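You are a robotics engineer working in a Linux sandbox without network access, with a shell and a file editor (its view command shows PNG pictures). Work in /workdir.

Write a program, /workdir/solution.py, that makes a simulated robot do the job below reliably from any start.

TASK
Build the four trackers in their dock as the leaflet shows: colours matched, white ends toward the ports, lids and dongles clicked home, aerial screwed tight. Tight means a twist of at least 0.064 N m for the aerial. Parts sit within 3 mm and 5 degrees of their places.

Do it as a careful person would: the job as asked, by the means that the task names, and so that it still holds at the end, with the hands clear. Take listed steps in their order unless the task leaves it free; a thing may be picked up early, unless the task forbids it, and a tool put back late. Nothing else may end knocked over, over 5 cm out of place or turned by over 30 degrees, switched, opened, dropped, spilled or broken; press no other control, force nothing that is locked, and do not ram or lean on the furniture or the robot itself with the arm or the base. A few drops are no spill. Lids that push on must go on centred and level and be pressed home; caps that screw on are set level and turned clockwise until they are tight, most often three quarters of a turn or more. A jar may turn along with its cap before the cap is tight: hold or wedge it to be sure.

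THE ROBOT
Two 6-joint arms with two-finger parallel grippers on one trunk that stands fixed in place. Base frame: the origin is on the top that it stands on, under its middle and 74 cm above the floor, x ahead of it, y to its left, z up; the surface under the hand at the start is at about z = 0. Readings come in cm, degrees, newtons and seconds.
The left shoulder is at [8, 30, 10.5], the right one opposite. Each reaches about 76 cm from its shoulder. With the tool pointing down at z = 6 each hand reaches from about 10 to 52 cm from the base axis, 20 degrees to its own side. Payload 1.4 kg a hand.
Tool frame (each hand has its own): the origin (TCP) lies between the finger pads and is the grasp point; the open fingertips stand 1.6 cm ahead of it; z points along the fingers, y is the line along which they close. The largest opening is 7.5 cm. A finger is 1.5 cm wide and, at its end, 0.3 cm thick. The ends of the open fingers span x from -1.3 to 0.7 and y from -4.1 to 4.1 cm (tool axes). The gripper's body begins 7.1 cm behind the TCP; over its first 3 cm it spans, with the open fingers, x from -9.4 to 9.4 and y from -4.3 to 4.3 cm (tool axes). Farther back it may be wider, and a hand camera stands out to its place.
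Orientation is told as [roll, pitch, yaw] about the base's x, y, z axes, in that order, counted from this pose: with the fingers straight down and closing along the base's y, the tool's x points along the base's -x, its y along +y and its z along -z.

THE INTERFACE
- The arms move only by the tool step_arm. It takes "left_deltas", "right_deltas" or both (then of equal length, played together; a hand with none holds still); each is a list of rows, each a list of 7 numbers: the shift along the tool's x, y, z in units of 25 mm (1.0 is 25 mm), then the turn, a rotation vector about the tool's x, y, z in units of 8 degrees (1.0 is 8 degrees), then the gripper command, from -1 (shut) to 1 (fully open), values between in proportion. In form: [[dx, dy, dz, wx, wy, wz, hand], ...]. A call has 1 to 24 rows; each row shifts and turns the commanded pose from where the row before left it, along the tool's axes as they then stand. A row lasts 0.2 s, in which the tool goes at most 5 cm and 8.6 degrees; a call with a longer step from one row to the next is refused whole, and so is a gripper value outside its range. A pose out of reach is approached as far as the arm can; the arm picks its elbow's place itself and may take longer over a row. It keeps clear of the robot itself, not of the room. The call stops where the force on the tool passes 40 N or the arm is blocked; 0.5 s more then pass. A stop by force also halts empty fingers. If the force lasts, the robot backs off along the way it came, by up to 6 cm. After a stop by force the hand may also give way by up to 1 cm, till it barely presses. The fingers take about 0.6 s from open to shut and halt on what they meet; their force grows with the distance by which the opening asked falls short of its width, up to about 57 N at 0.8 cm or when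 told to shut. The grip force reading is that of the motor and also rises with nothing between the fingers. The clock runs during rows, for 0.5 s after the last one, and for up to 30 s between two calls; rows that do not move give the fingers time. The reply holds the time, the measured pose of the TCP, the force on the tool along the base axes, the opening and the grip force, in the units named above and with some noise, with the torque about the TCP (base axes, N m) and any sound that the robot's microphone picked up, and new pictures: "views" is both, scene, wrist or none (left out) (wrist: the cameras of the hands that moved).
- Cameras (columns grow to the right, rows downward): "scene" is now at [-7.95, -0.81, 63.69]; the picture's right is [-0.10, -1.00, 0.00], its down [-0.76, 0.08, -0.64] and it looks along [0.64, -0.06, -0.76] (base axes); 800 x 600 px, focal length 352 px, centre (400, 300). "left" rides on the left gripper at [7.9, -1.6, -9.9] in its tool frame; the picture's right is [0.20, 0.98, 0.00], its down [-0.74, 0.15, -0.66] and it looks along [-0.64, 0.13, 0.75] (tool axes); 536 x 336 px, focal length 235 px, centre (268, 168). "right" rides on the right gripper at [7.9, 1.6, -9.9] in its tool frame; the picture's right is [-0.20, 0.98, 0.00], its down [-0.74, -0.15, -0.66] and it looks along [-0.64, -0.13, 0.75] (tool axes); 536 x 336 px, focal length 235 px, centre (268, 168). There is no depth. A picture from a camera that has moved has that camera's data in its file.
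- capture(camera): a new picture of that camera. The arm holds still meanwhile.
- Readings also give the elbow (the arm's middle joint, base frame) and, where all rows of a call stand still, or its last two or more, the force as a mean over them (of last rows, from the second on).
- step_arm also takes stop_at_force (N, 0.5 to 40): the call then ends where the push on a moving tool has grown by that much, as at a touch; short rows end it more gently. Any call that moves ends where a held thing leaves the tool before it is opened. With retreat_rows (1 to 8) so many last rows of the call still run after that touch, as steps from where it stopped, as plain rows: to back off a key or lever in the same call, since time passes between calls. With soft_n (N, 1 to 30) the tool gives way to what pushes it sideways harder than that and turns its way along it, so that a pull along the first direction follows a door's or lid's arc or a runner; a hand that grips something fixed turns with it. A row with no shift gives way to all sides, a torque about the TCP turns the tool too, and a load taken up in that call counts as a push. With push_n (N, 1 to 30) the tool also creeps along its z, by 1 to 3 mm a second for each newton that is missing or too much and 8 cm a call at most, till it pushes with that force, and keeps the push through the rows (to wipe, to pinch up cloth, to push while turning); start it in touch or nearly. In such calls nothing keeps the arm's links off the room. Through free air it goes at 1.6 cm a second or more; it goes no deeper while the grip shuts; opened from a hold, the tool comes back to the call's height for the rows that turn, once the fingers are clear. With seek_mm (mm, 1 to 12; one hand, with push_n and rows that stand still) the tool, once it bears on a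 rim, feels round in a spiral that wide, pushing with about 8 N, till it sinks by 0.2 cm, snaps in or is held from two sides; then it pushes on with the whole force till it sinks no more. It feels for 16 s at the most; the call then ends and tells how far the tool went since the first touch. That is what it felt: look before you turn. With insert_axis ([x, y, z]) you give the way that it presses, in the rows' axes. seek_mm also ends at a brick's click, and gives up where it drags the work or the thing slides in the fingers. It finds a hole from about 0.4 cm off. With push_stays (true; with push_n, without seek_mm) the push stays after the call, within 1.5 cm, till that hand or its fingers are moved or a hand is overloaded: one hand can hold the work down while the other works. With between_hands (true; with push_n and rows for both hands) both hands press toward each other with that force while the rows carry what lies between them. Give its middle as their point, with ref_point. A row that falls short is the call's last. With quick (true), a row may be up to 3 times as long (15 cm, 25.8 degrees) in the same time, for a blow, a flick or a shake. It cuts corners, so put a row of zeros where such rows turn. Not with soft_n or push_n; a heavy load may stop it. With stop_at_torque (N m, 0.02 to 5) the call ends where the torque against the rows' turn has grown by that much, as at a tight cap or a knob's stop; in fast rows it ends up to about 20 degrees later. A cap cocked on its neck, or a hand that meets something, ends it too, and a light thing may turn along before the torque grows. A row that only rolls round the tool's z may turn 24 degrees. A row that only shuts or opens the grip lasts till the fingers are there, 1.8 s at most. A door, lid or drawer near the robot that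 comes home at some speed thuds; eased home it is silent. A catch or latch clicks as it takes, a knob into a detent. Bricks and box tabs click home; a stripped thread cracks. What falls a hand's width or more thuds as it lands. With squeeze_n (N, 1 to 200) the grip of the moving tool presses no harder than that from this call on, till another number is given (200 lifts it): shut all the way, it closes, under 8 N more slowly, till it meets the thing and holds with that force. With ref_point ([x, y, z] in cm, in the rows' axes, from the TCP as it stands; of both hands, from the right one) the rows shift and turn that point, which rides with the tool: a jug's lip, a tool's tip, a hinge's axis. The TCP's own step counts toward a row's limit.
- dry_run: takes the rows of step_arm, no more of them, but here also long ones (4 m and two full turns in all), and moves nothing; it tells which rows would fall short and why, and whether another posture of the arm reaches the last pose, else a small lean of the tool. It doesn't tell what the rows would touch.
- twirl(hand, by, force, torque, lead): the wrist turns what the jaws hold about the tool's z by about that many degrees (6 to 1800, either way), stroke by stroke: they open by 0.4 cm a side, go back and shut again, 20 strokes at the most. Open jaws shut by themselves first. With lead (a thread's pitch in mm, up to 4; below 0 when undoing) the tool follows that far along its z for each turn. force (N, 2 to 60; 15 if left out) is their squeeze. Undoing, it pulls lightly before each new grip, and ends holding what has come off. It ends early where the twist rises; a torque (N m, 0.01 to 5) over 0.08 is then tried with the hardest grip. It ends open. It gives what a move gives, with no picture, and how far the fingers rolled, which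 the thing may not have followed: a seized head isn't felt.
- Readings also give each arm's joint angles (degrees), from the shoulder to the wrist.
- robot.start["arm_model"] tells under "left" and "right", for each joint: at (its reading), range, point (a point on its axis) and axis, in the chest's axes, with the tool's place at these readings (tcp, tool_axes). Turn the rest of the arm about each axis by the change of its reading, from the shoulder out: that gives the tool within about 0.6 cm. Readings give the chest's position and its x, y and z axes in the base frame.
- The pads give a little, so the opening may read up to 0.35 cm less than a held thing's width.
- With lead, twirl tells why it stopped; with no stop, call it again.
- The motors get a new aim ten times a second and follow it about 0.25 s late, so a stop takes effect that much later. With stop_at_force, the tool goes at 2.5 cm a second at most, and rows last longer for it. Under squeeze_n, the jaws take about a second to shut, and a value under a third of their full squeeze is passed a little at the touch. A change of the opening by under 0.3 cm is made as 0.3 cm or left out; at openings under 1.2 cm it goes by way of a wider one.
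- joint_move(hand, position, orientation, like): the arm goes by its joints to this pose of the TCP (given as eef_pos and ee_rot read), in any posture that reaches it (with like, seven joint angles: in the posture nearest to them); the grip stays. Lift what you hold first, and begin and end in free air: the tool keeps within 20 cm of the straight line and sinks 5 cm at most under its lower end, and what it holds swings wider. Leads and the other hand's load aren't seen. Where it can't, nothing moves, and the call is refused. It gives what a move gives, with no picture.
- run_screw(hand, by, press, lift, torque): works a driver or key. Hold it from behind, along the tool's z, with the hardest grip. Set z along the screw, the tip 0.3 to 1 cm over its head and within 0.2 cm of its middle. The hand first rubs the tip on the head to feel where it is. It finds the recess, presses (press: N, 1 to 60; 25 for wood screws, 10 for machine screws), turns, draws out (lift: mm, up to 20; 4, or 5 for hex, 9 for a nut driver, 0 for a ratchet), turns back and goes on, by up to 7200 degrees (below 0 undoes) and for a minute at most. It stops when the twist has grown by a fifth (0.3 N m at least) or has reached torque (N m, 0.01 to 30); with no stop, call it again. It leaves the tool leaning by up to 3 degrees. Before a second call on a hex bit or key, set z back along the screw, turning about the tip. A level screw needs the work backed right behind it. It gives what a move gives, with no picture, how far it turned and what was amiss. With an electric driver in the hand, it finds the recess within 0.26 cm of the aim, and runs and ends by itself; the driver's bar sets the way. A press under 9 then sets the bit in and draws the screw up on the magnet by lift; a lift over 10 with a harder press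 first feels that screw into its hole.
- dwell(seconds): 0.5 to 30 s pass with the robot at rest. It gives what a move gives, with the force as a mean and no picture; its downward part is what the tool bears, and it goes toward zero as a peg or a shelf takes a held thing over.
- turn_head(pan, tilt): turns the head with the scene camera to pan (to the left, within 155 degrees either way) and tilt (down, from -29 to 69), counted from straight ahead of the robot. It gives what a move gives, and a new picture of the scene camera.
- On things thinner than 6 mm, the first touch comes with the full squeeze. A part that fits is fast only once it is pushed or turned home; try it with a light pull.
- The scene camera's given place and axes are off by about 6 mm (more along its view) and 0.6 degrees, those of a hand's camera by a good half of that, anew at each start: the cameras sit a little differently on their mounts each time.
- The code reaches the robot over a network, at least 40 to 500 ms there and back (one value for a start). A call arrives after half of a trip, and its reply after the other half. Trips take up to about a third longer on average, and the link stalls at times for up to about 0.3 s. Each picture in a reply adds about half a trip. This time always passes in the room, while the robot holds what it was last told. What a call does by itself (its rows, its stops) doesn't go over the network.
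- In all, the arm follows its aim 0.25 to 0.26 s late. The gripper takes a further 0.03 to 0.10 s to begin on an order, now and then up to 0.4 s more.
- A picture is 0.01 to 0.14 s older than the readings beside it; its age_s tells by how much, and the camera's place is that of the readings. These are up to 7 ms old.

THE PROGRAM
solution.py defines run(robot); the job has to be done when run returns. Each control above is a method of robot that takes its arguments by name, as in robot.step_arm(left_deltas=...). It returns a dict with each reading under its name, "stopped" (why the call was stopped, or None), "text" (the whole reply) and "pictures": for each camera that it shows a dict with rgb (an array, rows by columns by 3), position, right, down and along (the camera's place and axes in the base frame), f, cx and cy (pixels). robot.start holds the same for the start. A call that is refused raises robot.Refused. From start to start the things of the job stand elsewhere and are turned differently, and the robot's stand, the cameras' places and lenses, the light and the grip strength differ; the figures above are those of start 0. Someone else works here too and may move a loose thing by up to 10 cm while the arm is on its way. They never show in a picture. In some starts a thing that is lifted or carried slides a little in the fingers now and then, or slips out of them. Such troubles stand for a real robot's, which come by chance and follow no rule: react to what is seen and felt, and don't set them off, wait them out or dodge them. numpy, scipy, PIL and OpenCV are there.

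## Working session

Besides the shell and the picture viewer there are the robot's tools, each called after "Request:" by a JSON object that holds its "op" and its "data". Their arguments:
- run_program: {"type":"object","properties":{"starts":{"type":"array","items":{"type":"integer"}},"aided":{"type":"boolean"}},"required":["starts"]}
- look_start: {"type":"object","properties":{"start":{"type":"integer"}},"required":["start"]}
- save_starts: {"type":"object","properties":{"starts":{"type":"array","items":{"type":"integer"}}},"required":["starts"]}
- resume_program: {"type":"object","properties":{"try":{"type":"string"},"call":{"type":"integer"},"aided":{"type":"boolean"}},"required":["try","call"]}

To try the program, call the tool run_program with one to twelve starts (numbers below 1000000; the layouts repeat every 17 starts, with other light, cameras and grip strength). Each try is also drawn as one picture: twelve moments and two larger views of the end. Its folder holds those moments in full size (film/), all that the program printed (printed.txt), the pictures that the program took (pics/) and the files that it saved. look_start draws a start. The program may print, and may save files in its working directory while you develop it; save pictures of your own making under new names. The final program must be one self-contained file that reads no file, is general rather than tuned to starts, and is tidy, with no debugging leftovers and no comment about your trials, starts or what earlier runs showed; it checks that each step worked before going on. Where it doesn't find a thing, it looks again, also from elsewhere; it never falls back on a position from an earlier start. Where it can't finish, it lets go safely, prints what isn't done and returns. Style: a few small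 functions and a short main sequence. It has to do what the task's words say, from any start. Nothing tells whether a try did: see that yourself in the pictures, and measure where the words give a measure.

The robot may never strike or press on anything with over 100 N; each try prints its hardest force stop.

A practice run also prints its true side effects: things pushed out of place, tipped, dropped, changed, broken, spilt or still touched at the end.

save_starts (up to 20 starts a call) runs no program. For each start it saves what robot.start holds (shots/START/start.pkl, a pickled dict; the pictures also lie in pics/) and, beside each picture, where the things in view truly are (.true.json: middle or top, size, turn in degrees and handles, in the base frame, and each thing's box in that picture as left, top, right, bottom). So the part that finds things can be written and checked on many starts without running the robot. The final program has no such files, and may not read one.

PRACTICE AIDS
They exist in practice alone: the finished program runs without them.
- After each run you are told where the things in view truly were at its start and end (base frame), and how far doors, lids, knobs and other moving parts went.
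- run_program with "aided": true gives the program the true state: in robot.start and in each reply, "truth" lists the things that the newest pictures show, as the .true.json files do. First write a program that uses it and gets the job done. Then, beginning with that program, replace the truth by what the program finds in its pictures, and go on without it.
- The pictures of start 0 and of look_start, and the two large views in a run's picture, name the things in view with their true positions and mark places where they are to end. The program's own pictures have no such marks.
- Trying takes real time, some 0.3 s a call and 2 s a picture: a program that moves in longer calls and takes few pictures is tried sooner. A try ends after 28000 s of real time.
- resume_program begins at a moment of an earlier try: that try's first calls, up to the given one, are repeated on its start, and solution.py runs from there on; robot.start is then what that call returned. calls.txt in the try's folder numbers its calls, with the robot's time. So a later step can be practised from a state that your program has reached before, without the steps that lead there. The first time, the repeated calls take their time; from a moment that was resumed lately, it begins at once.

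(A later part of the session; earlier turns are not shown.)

View /workdir/v/m0.png

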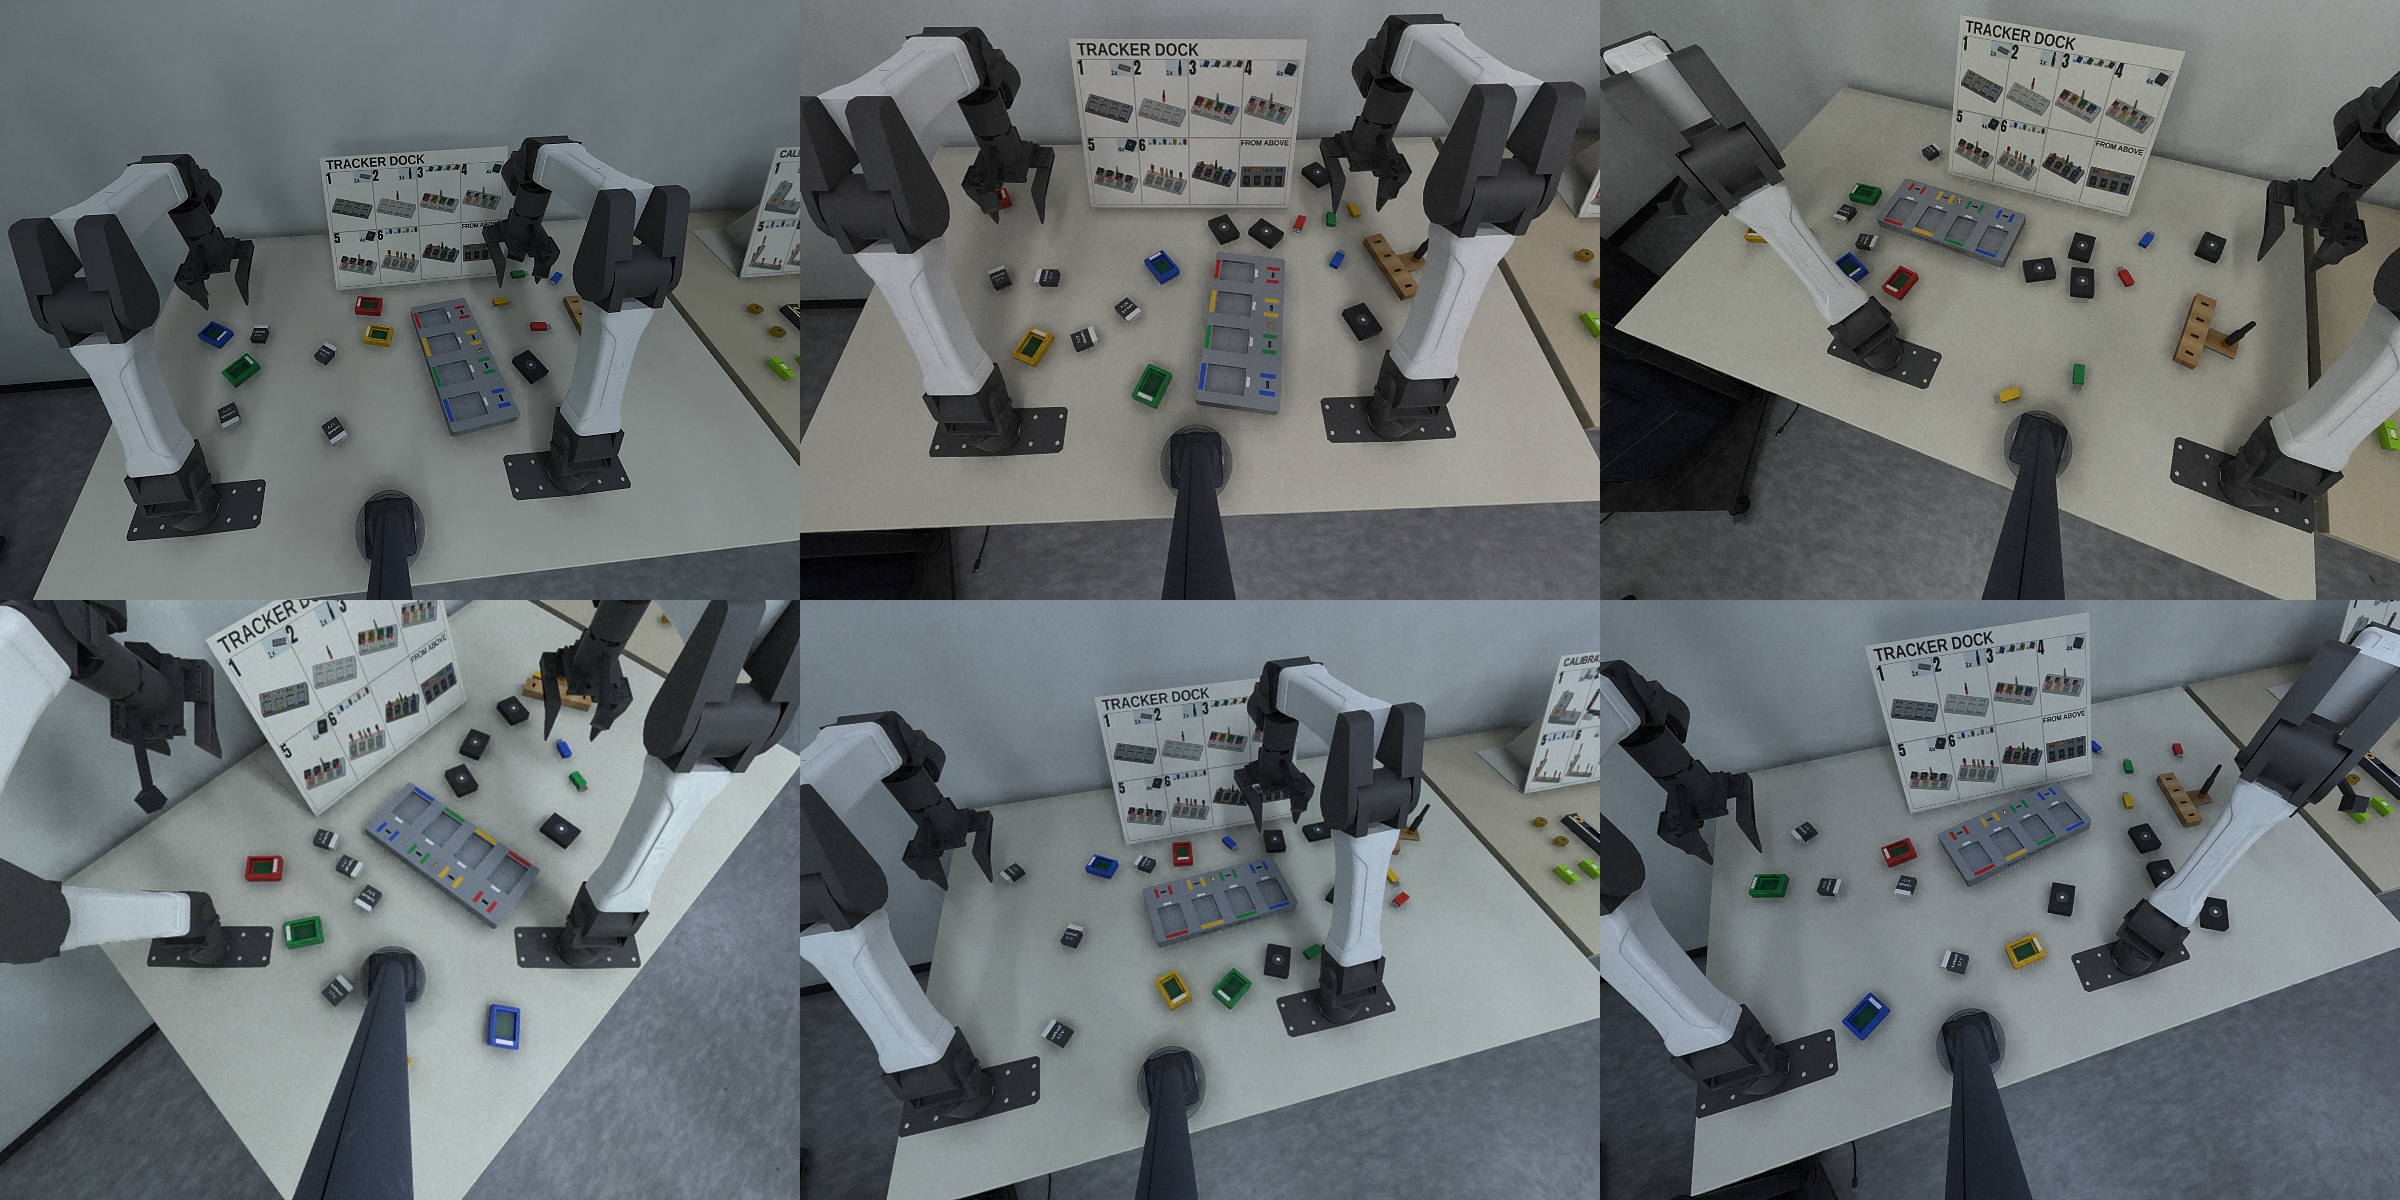

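View /workdir/v/leaf.png

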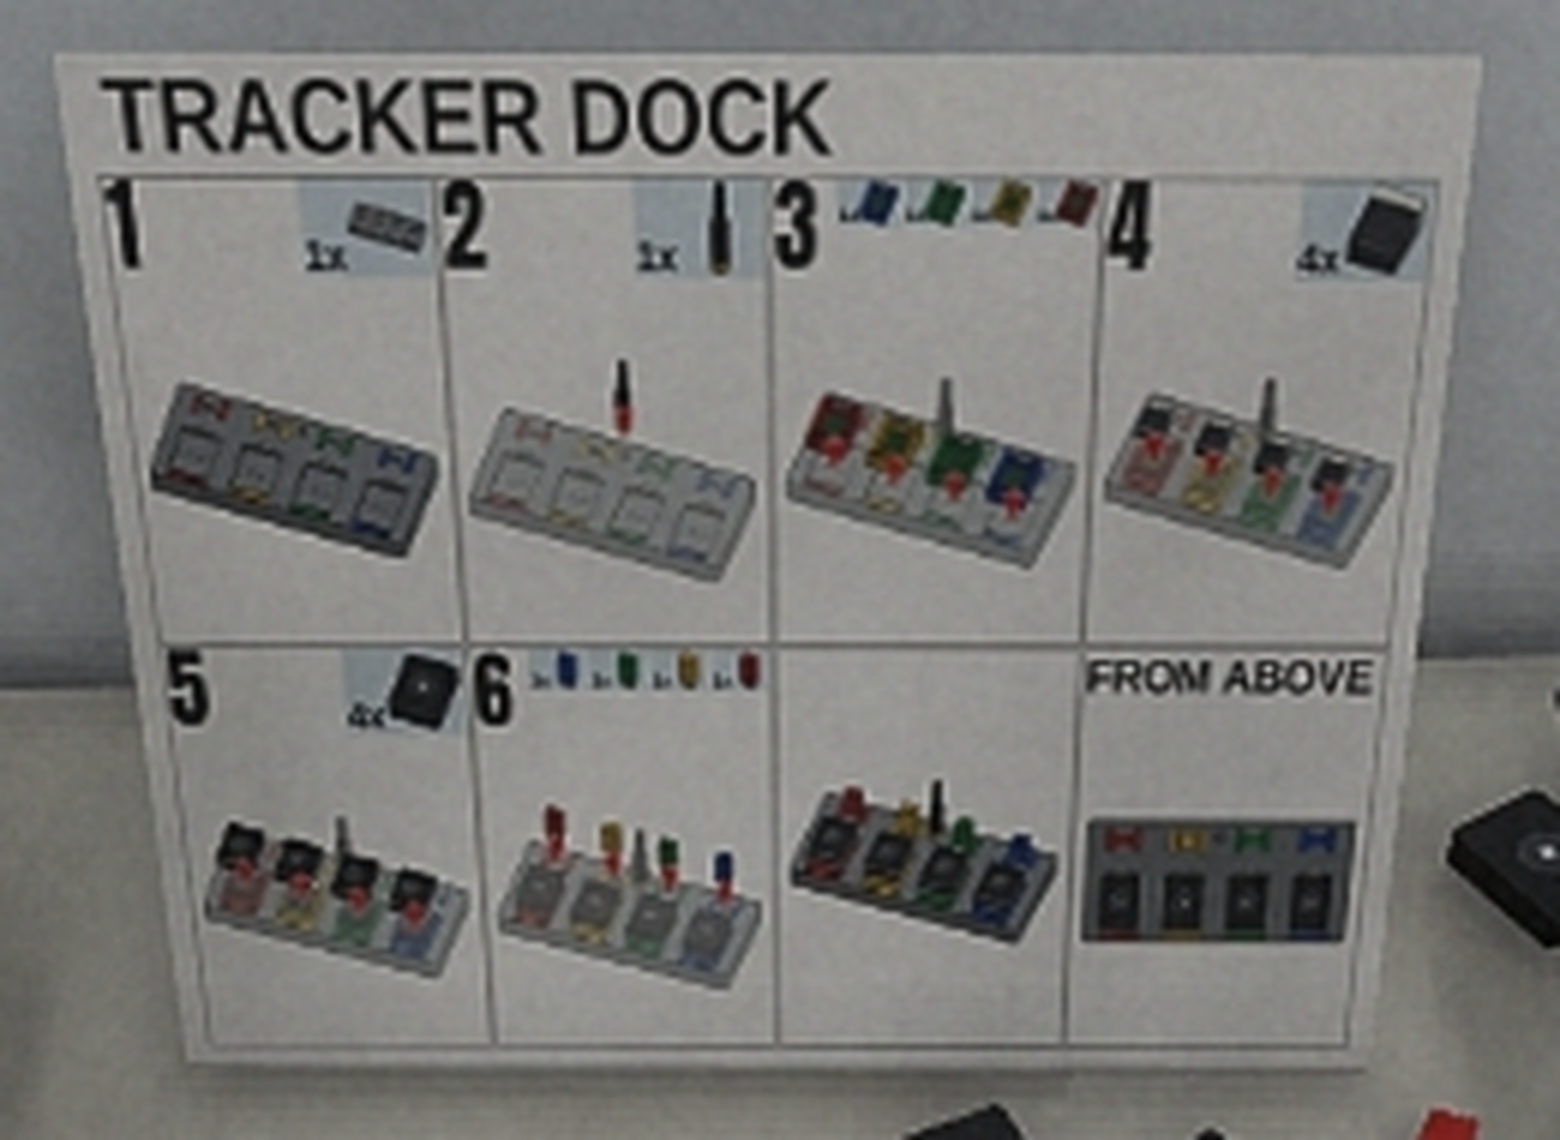

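View /workdir/v/m1.png

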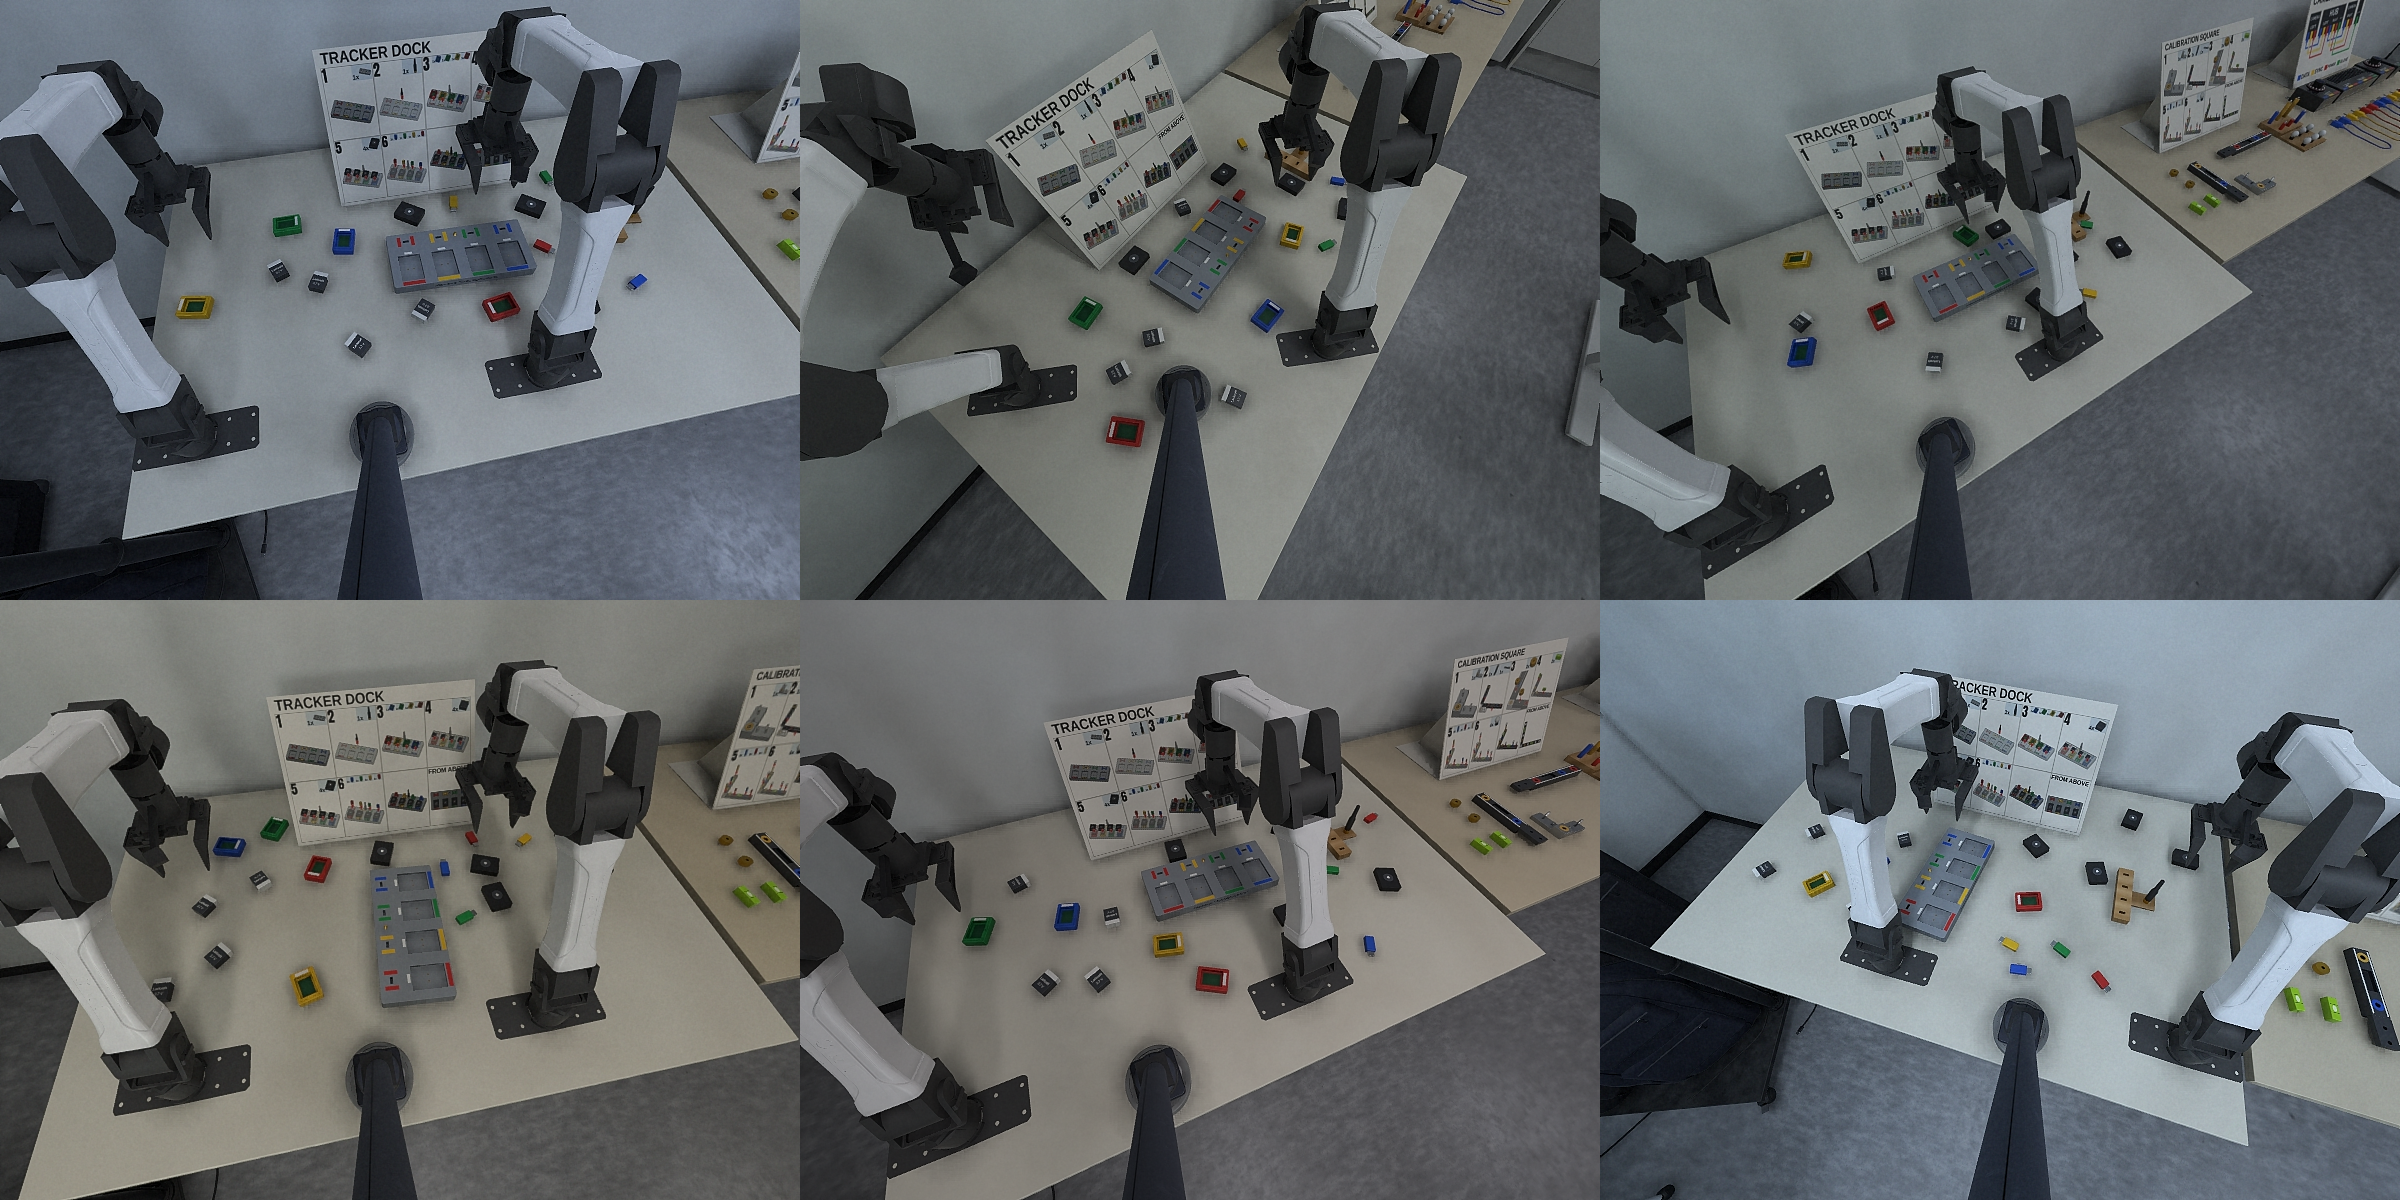

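View /workdir/v/m2.png

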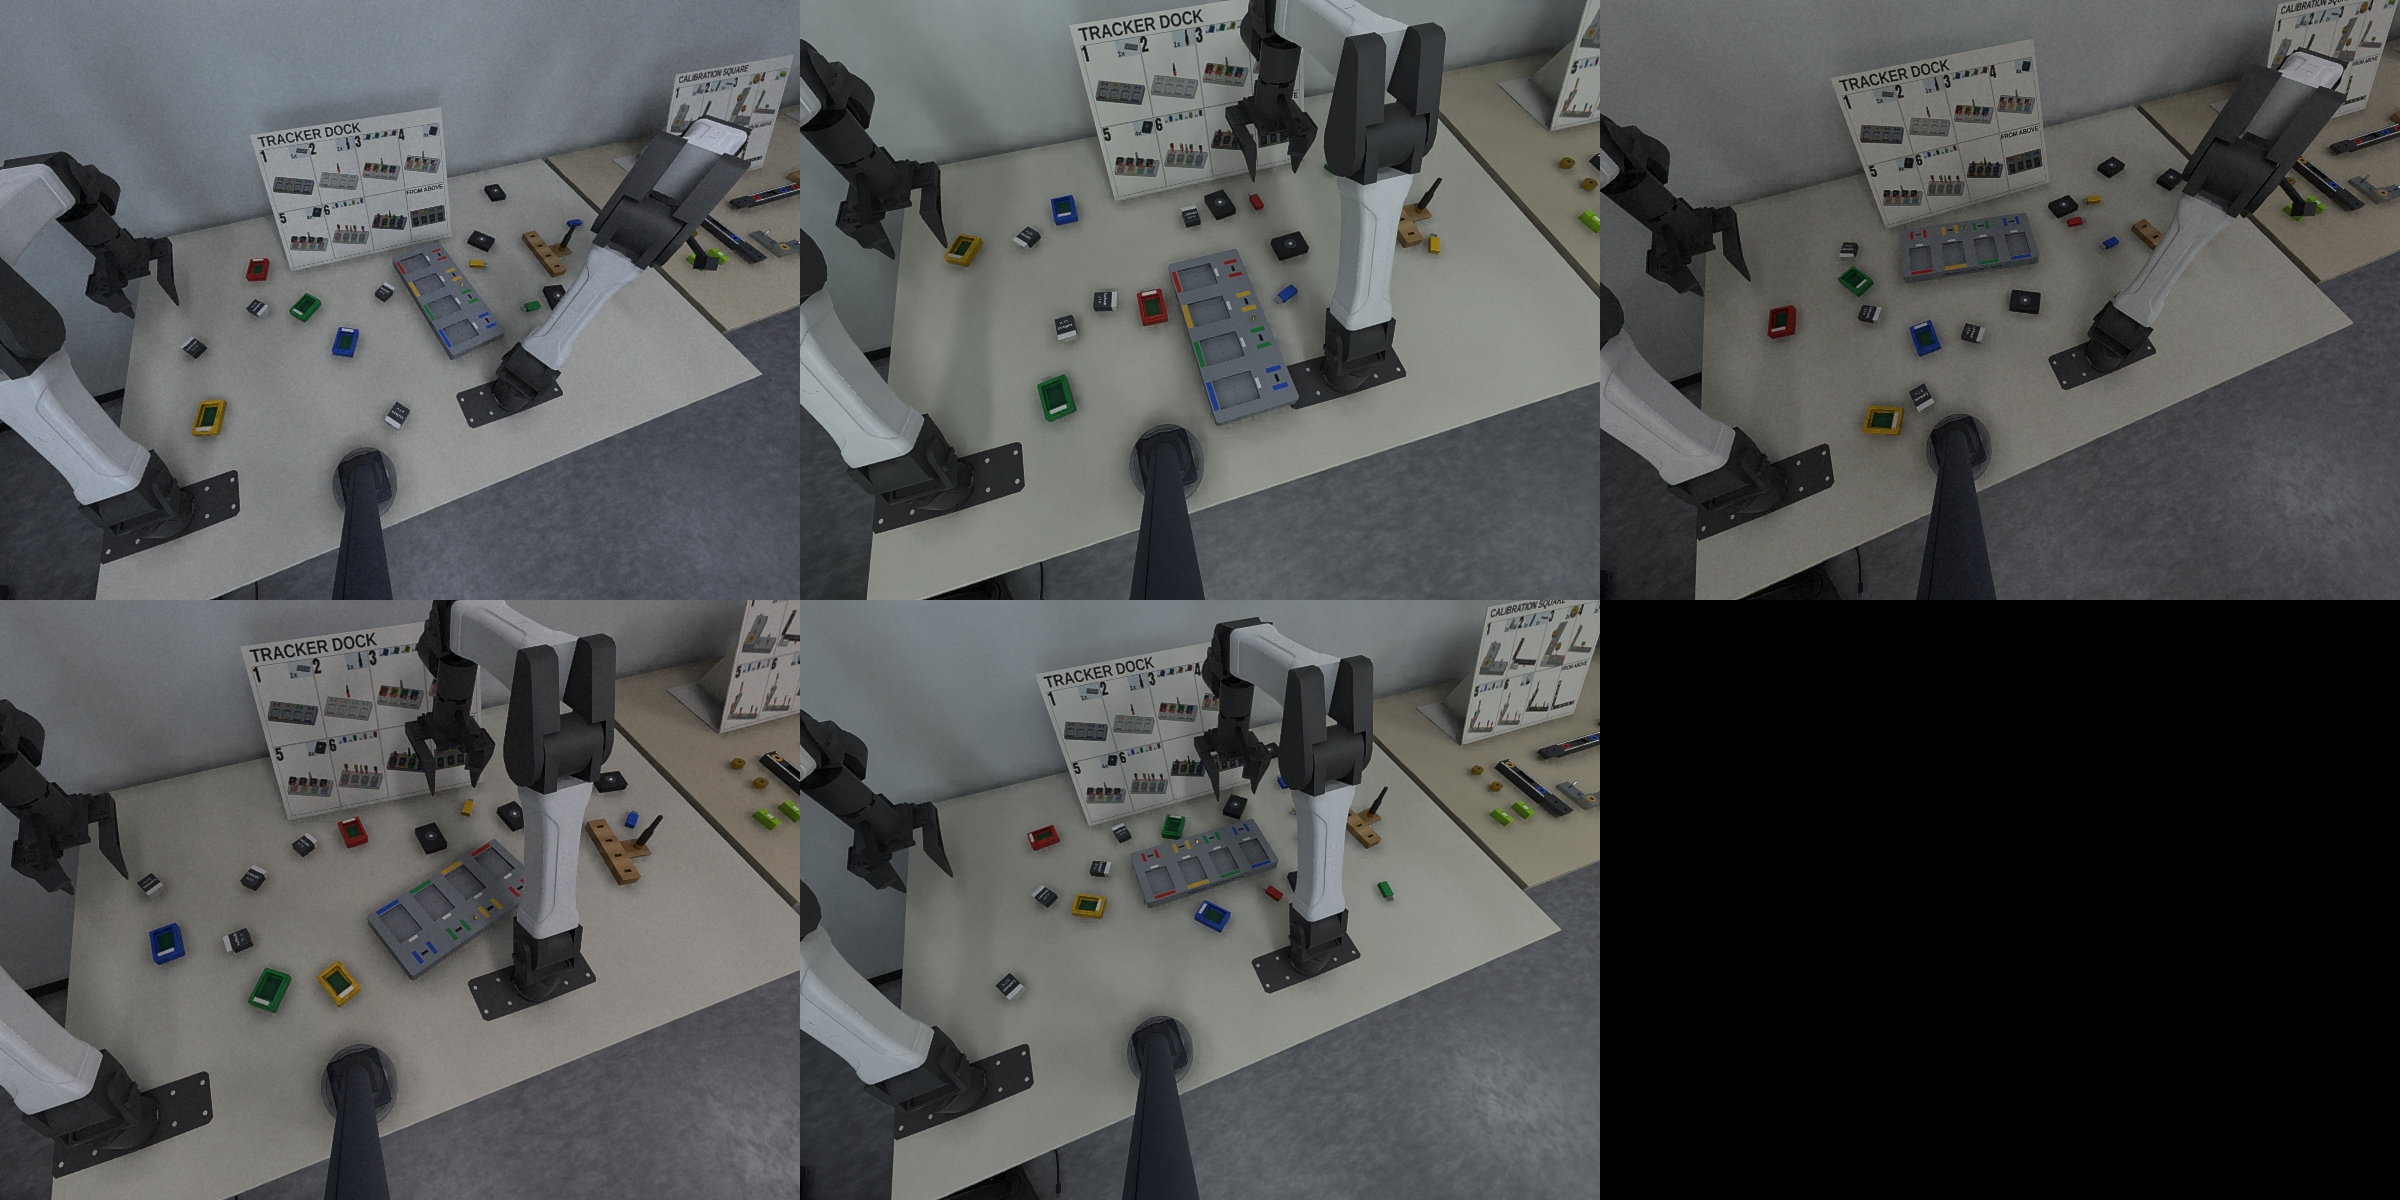

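```bash
cd /workdir
cat > dev.py <<'EOF'
import numpy as np, pickle, time, os
from scipy.spatial.transform import Rotation as Rot
np.set_printoptions(precision=2, suppress=True, linewidth=160)
R0 = np.diag([-1., 1, -1])
def rpy(r): return Rot.from_euler('xyz', r, degrees=True).as_matrix() @ R0
def torpy(R): return Rot.from_matrix(R @ R0).as_euler('xyz', degrees=True)
def pose(r, h): return np.array(r[h + '_eef_pos']), rpy(r[h + '_ee_rot'])
class D:
    def __init__(s, robot):
        s.rb = robot; s.r = robot.start; s.g = {'left': 1, 'right': 1}; s.log = [('start', robot.start)]
        s.cmd = {h: pose(s.r, h) for h in s.g}
    def rec(s, tag, r):
        s.r = r; s.log.append((tag, r)); return r
    def show(s, h, tag=''):
        r = s.r
        print(tag, 't', r['time'], r[h + '_eef_pos'], r[h + '_ee_rot'], 'F', r[h + '_force'], 'w', r[h + '_width'], r[h + '_grip_force'], r['stopped'], [l for l in r['text'].split('\n') if not l.startswith(('left_', 'right_', 'time', 'chest', 'head'))])
    def rows(s, p0, Ra, p1, Rb, g, step=2.0, ang=6.0):
        rv = Rot.from_matrix(Ra.T @ Rb).as_rotvec()
        n = max(1, int(np.ceil(max(np.linalg.norm(p1 - p0) / step, np.degrees(np.linalg.norm(rv)) / ang))))
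        out = []
        for i in range(n):
            R = Ra @ Rot.from_rotvec(rv * i / n).as_matrix()
            out.append([*(R.T @ (p1 - p0) / n / 2.5), *(np.degrees(rv) / n / 8), g])
        return [[float(x) for x in r] for r in out]
    def go(s, h, p, R=None, g=None, step=2.0, ang=6.0, fromcmd=False, hold=0, **kw):
        if g is not None: s.g[h] = g
        p0, Ra = s.cmd[h] if fromcmd else pose(s.r, h)
        R = Ra if R is None else R
        p = np.array(p, float)
        rows = s.rows(p0, Ra, p, R, s.g[h], step, ang) + [[0] * 6 + [s.g[h]]] * hold
        for i in range(0, len(rows), 24):
            k = dict(kw)
            if i + 24 < len(rows): k.pop('views', None)
            s.rec('go', s.rb.step_arm(**{h + '_deltas': rows[i:i + 24]}, **k))
            if s.r['stopped']: break
        s.cmd[h] = (p, R)
        return s.r
    def grip(s, h, g, n=1, **kw):
        s.g[h] = g
        return s.rec('grip', s.rb.step_arm(**{h + '_deltas': [[0] * 6 + [g]] * n}, **kw))
    def cap(s, c, tag='cap'):
        return s.rec(tag, s.rb.capture(camera=c))
    def save(s, name='log.pkl'):
        pickle.dump(s.log, open(name, 'wb'))
EOF
cat > solution.py <<'EOF'
import sys, os, time
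sys.path.insert(0, '/workdir')
from dev import *
def run(robot):
    print(os.getcwd(), os.cpu_count())
    d = D(robot); h = 'right'
    print(robot.start.keys())
    print(robot.start.get('truth'))
    t=time.time()
    for i in range(3):
        d.grip(h, 1, 2); d.show(h, 'zero')
    for i in range(6):
        d.rec('s', robot.step_arm(right_deltas=[[-0.04,0,0,0,0,0,1]])); d.show(h, '+1mm x')
    for i in range(6):
        d.rec('s', robot.step_arm(right_deltas=[[0,0.04,0,0,0,0,1]])); d.show(h, '+1mm y')
    for i in range(6):
        d.rec('s', robot.step_arm(right_deltas=[[0,-0.04,0,0,0,0,1]])); d.show(h, '-1mm y')
    for i in range(6):
        d.rec('s', robot.step_arm(right_deltas=[[0,0,-0.04,0,0,0,1]])); d.show(h, '+1mm z')
    for i in range(6):
        d.rec('s', robot.step_arm(right_deltas=[[0,0,0.04,0,0,0,1]])); d.show(h, '-1mm z')
    print('real', time.time()-t); t=time.time()
    for p, yaw in [((22,-12,12),90), ((22,-9,7),90), ((29,-9,7),90), ((22,-14,7),90), ((26,-10,7),0), ((33,-10,7),0), ((22,-30,6),0), ((44,-15,5),0), ((44,-23,4),0), ((38,-38,12),0)]:
        d.go(h, p, rpy([0,0,yaw]), views='wrist'); d.show(h, str(p))
    print('real', time.time()-t); t=time.time()
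    print(d.r['text']); print(d.r.keys()); print(d.r['truth'])
    h='left'
    for p, yaw in [((34,27,4),0), ((20,27,4),0), ((20,27,4),-70), ((26,12,4),-50)]:
        d.go(h, p, rpy([0,0,yaw]), views='wrist'); d.show(h, str(p))
    d.rec('head', robot.turn_head(pan=-5, tilt=65))
    print(robot.dry_run(left_deltas=[[0,0,-8,0,0,0,1]]))
    d.save()
EOF
```

```text
(no output)
```

Request:
{"op": "run_program", "data": {"starts": [1], "aided": true}}

```text
start 1: the program ran to its end; ended at 64 s after 49 calls; force stops 0; side effects: none; picture: runs/003_start1/film.png
truly, at the start (base frame, cm): charging dock middle [22.2, -8.9, 1.8], turned 170.0 degrees; red tracker shell middle [54.4, 41.6, 1.0], turned -157.0 degrees; battery middle [34.2, 36.0, 0.8], turned -62.0 degrees; yellow tracker shell middle [19.8, 27.1, 1.0], turned -114.0 degrees; battery middle [20.9, 18.6, 0.8], turned -157.0 degrees; green tracker shell middle [12.2, 6.7, 1.0], turned 64.0 degrees; battery middle [26.2, 11.5, 0.8], turned 133.0 degrees; blue tracker shell middle [35.7, 5.6, 1.0], turned -55.0 degrees; battery middle [33.9, 27.1, 0.8], turned -3.0 degrees; tracker lid middle [44.8, -6.9, 0.7], turned 114.0 degrees; red dongle middle [45.7, -22.6, 0.6], turned 63.0 degrees; tracker lid middle [22.7, -29.9, 0.7], turned 110.0 degrees; yellow dongle middle [49.7, -34.8, 0.6], turned -80.0 degrees; tracker lid middle [43.4, -15.4, 0.7], turned -45.0 degrees; green dongle middle [47.4, -29.6, 0.6], turned -100.0 degrees; tracker lid middle [60.2, -29.1, 0.7], turned 122.0 degrees
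truly, at the end (base frame, cm): charging dock middle [22.2, -8.9, 1.8], turned 170.0 degrees; battery middle [34.2, 36.0, 0.8], turned -62.0 degrees; yellow tracker shell middle [19.8, 27.1, 1.0], turned -114.0 degrees; battery middle [20.9, 18.6, 0.8], turned -157.0 degrees; green tracker shell middle [12.2, 6.7, 1.0], turned 64.0 degrees; battery middle [26.2, 11.5, 0.8], turned 133.0 degrees; blue tracker shell middle [35.7, 5.6, 1.0], turned -55.0 degrees; battery middle [33.9, 27.1, 0.8], turned -3.0 degrees; tracker lid middle [44.8, -6.9, 0.7], turned 114.0 degrees; red dongle middle [45.7, -22.6, 0.6], turned 63.0 degrees; tracker lid middle [22.7, -29.9, 0.7], turned 110.0 degrees; yellow dongle middle [49.7, -34.8, 0.6], turned -80.0 degrees; tracker lid middle [43.4, -15.4, 0.7], turned -45.0 degrees; green dongle middle [47.4, -29.6, 0.6], turned -100.0 degrees; tracker lid middle [60.2, -29.1, 0.7], turned 122.0 degrees; blue dongle middle [36.7, -28.8, 0.6], turned -125.0 degrees
eaches the last pose from here; it does with the tool turned by [-12.0, -10.0, 0.0] degrees about the base axes)', 'left hand would fall short': 'row 1 (row 1: joint 4 at its end (1 is at the shoulder); short by 6.4 cm and 0.0 degrees; no clear posture reaches the last pose from here; it does with the tool turned by [-12.0, -10.0, 0.0] degrees about the base axes)', 'truth': [{'name': 'charging dock', 'centre': [22.2, -8.9, 1.8], 'size': [29.0, 13.0, 3.5], 'yaw': 170.0, 'tilt': 0, 'foot_top_z': [0.0, 3.5]}, {'name': 'battery', 'centre': [34.2, 36.0, 0.8], 'size': [3.0, 4.0, 1.6], 'yaw': -62.0, 'tilt': 0, 'foot_top_z': [0.0, 1.6]}, {'name': 'yellow tracker shell', 'centre': [19.8, 27.1, 1.0], 'size': [4.4, 6.0, 1.9], 'yaw': -114.0, 'tilt': 0, 'foot_top_z': [0.0, 1.9]}, {'name':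 'battery', 'centre': [20.9, 18.6, 0.8], 'size': [3.0, 4.0, 1.6], 'yaw': -157.0, 'tilt': 0, 'foot_top_z': [0.0, 1.6]}, {'name': 'green tracker shell', 'centre': [12.2, 6.7, 1.0], 'size': [4.4, 6.0, 1.9], 'yaw': 64.0, 'tilt': 0, 'foot_top_z': [0.0, 1.9]}, {'name': 'battery', 'centre': [26.2, 11.5, 0.8], 'size': [3.0, 4.0, 1.6], 'yaw': 133.0, 'tilt': 0, 'foot_top_z': [0.0, 1.6]}, {'name': 'blue tracker shell', 'centre': [35.7, 5.6, 1.0], 'size': [4.4, 6.0, 1.9], 'yaw': -55.0, 'tilt': 0, 'foot_top_z': [0.0, 1.9]}, {'name': 'battery', 'centre': [33.9, 27.1, 0.8], 'size': [3.0, 4.0, 1.6], 'yaw': -3.0, 'tilt': 0, 'foot_top_z': [0.0, 1.6]}, {'name': 'tracker lid', 'centre': [44.8, -6.9, 0.7], 'size': [4.4, 6.0, 1.4], 'yaw': 114.0, 'tilt': 0, 'foot_top_z': [0.0, 1.4]}, {'name': 'red dongle', 'centre': [45.7, -22.6, 0.6], 'size': [1.8, 1.2, 4.4], 'yaw': 63.0, 'tilt': 90, 'foot_top_z': [0.0, 1.2]}, {'name': 'tracker lid', 'centre': [22.7, -29.9, 0.7], 'size': [4.4, 6.0, 1.4], 'yaw': 110.0, 'tilt': 0, 'foot_top_z': [0.0, 1.4]}, {'name': 'yellow dongle', 'centre': [49.7, -34.8, 0.6], 'size': [1.8, 1.2, 4.4], 'yaw': -80.0, 'tilt': 90, 'foot_top_z': [0.0, 1.2]}, {'name': 'tracker lid', 'centre': [43.4, -15.4, 0.7], 'size': [4.4, 6.0, 1.4], 'yaw': -45.0, 'tilt': 0, 'foot_top_z': [0.0, 1.4]}, {'name': 'green dongle', 'centre': [47.4, -29.6, 0.6], 'size': [1.8, 1.2, 4.4], 'yaw': -100.0, 'tilt': 90, 'foot_top_z': [0.0, 1.2]}, {'name': 'tracker lid', 'centre': [60.2, -29.1, 0.7], 'size': [4.4, 6.0, 1.4], 'yaw': 122.0, 'tilt': 0, 'foot_top_z': [0.0, 1.4]}, {'name': 'blue dongle', 'centre': [36.7, -28.8, 0.6], 'size': [1.8, 1.2, 4.4], 'yaw': -125.0, 'tilt': 90, 'foot_top_z': [0.0, 1.2]}], 'pictures': {}}
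```

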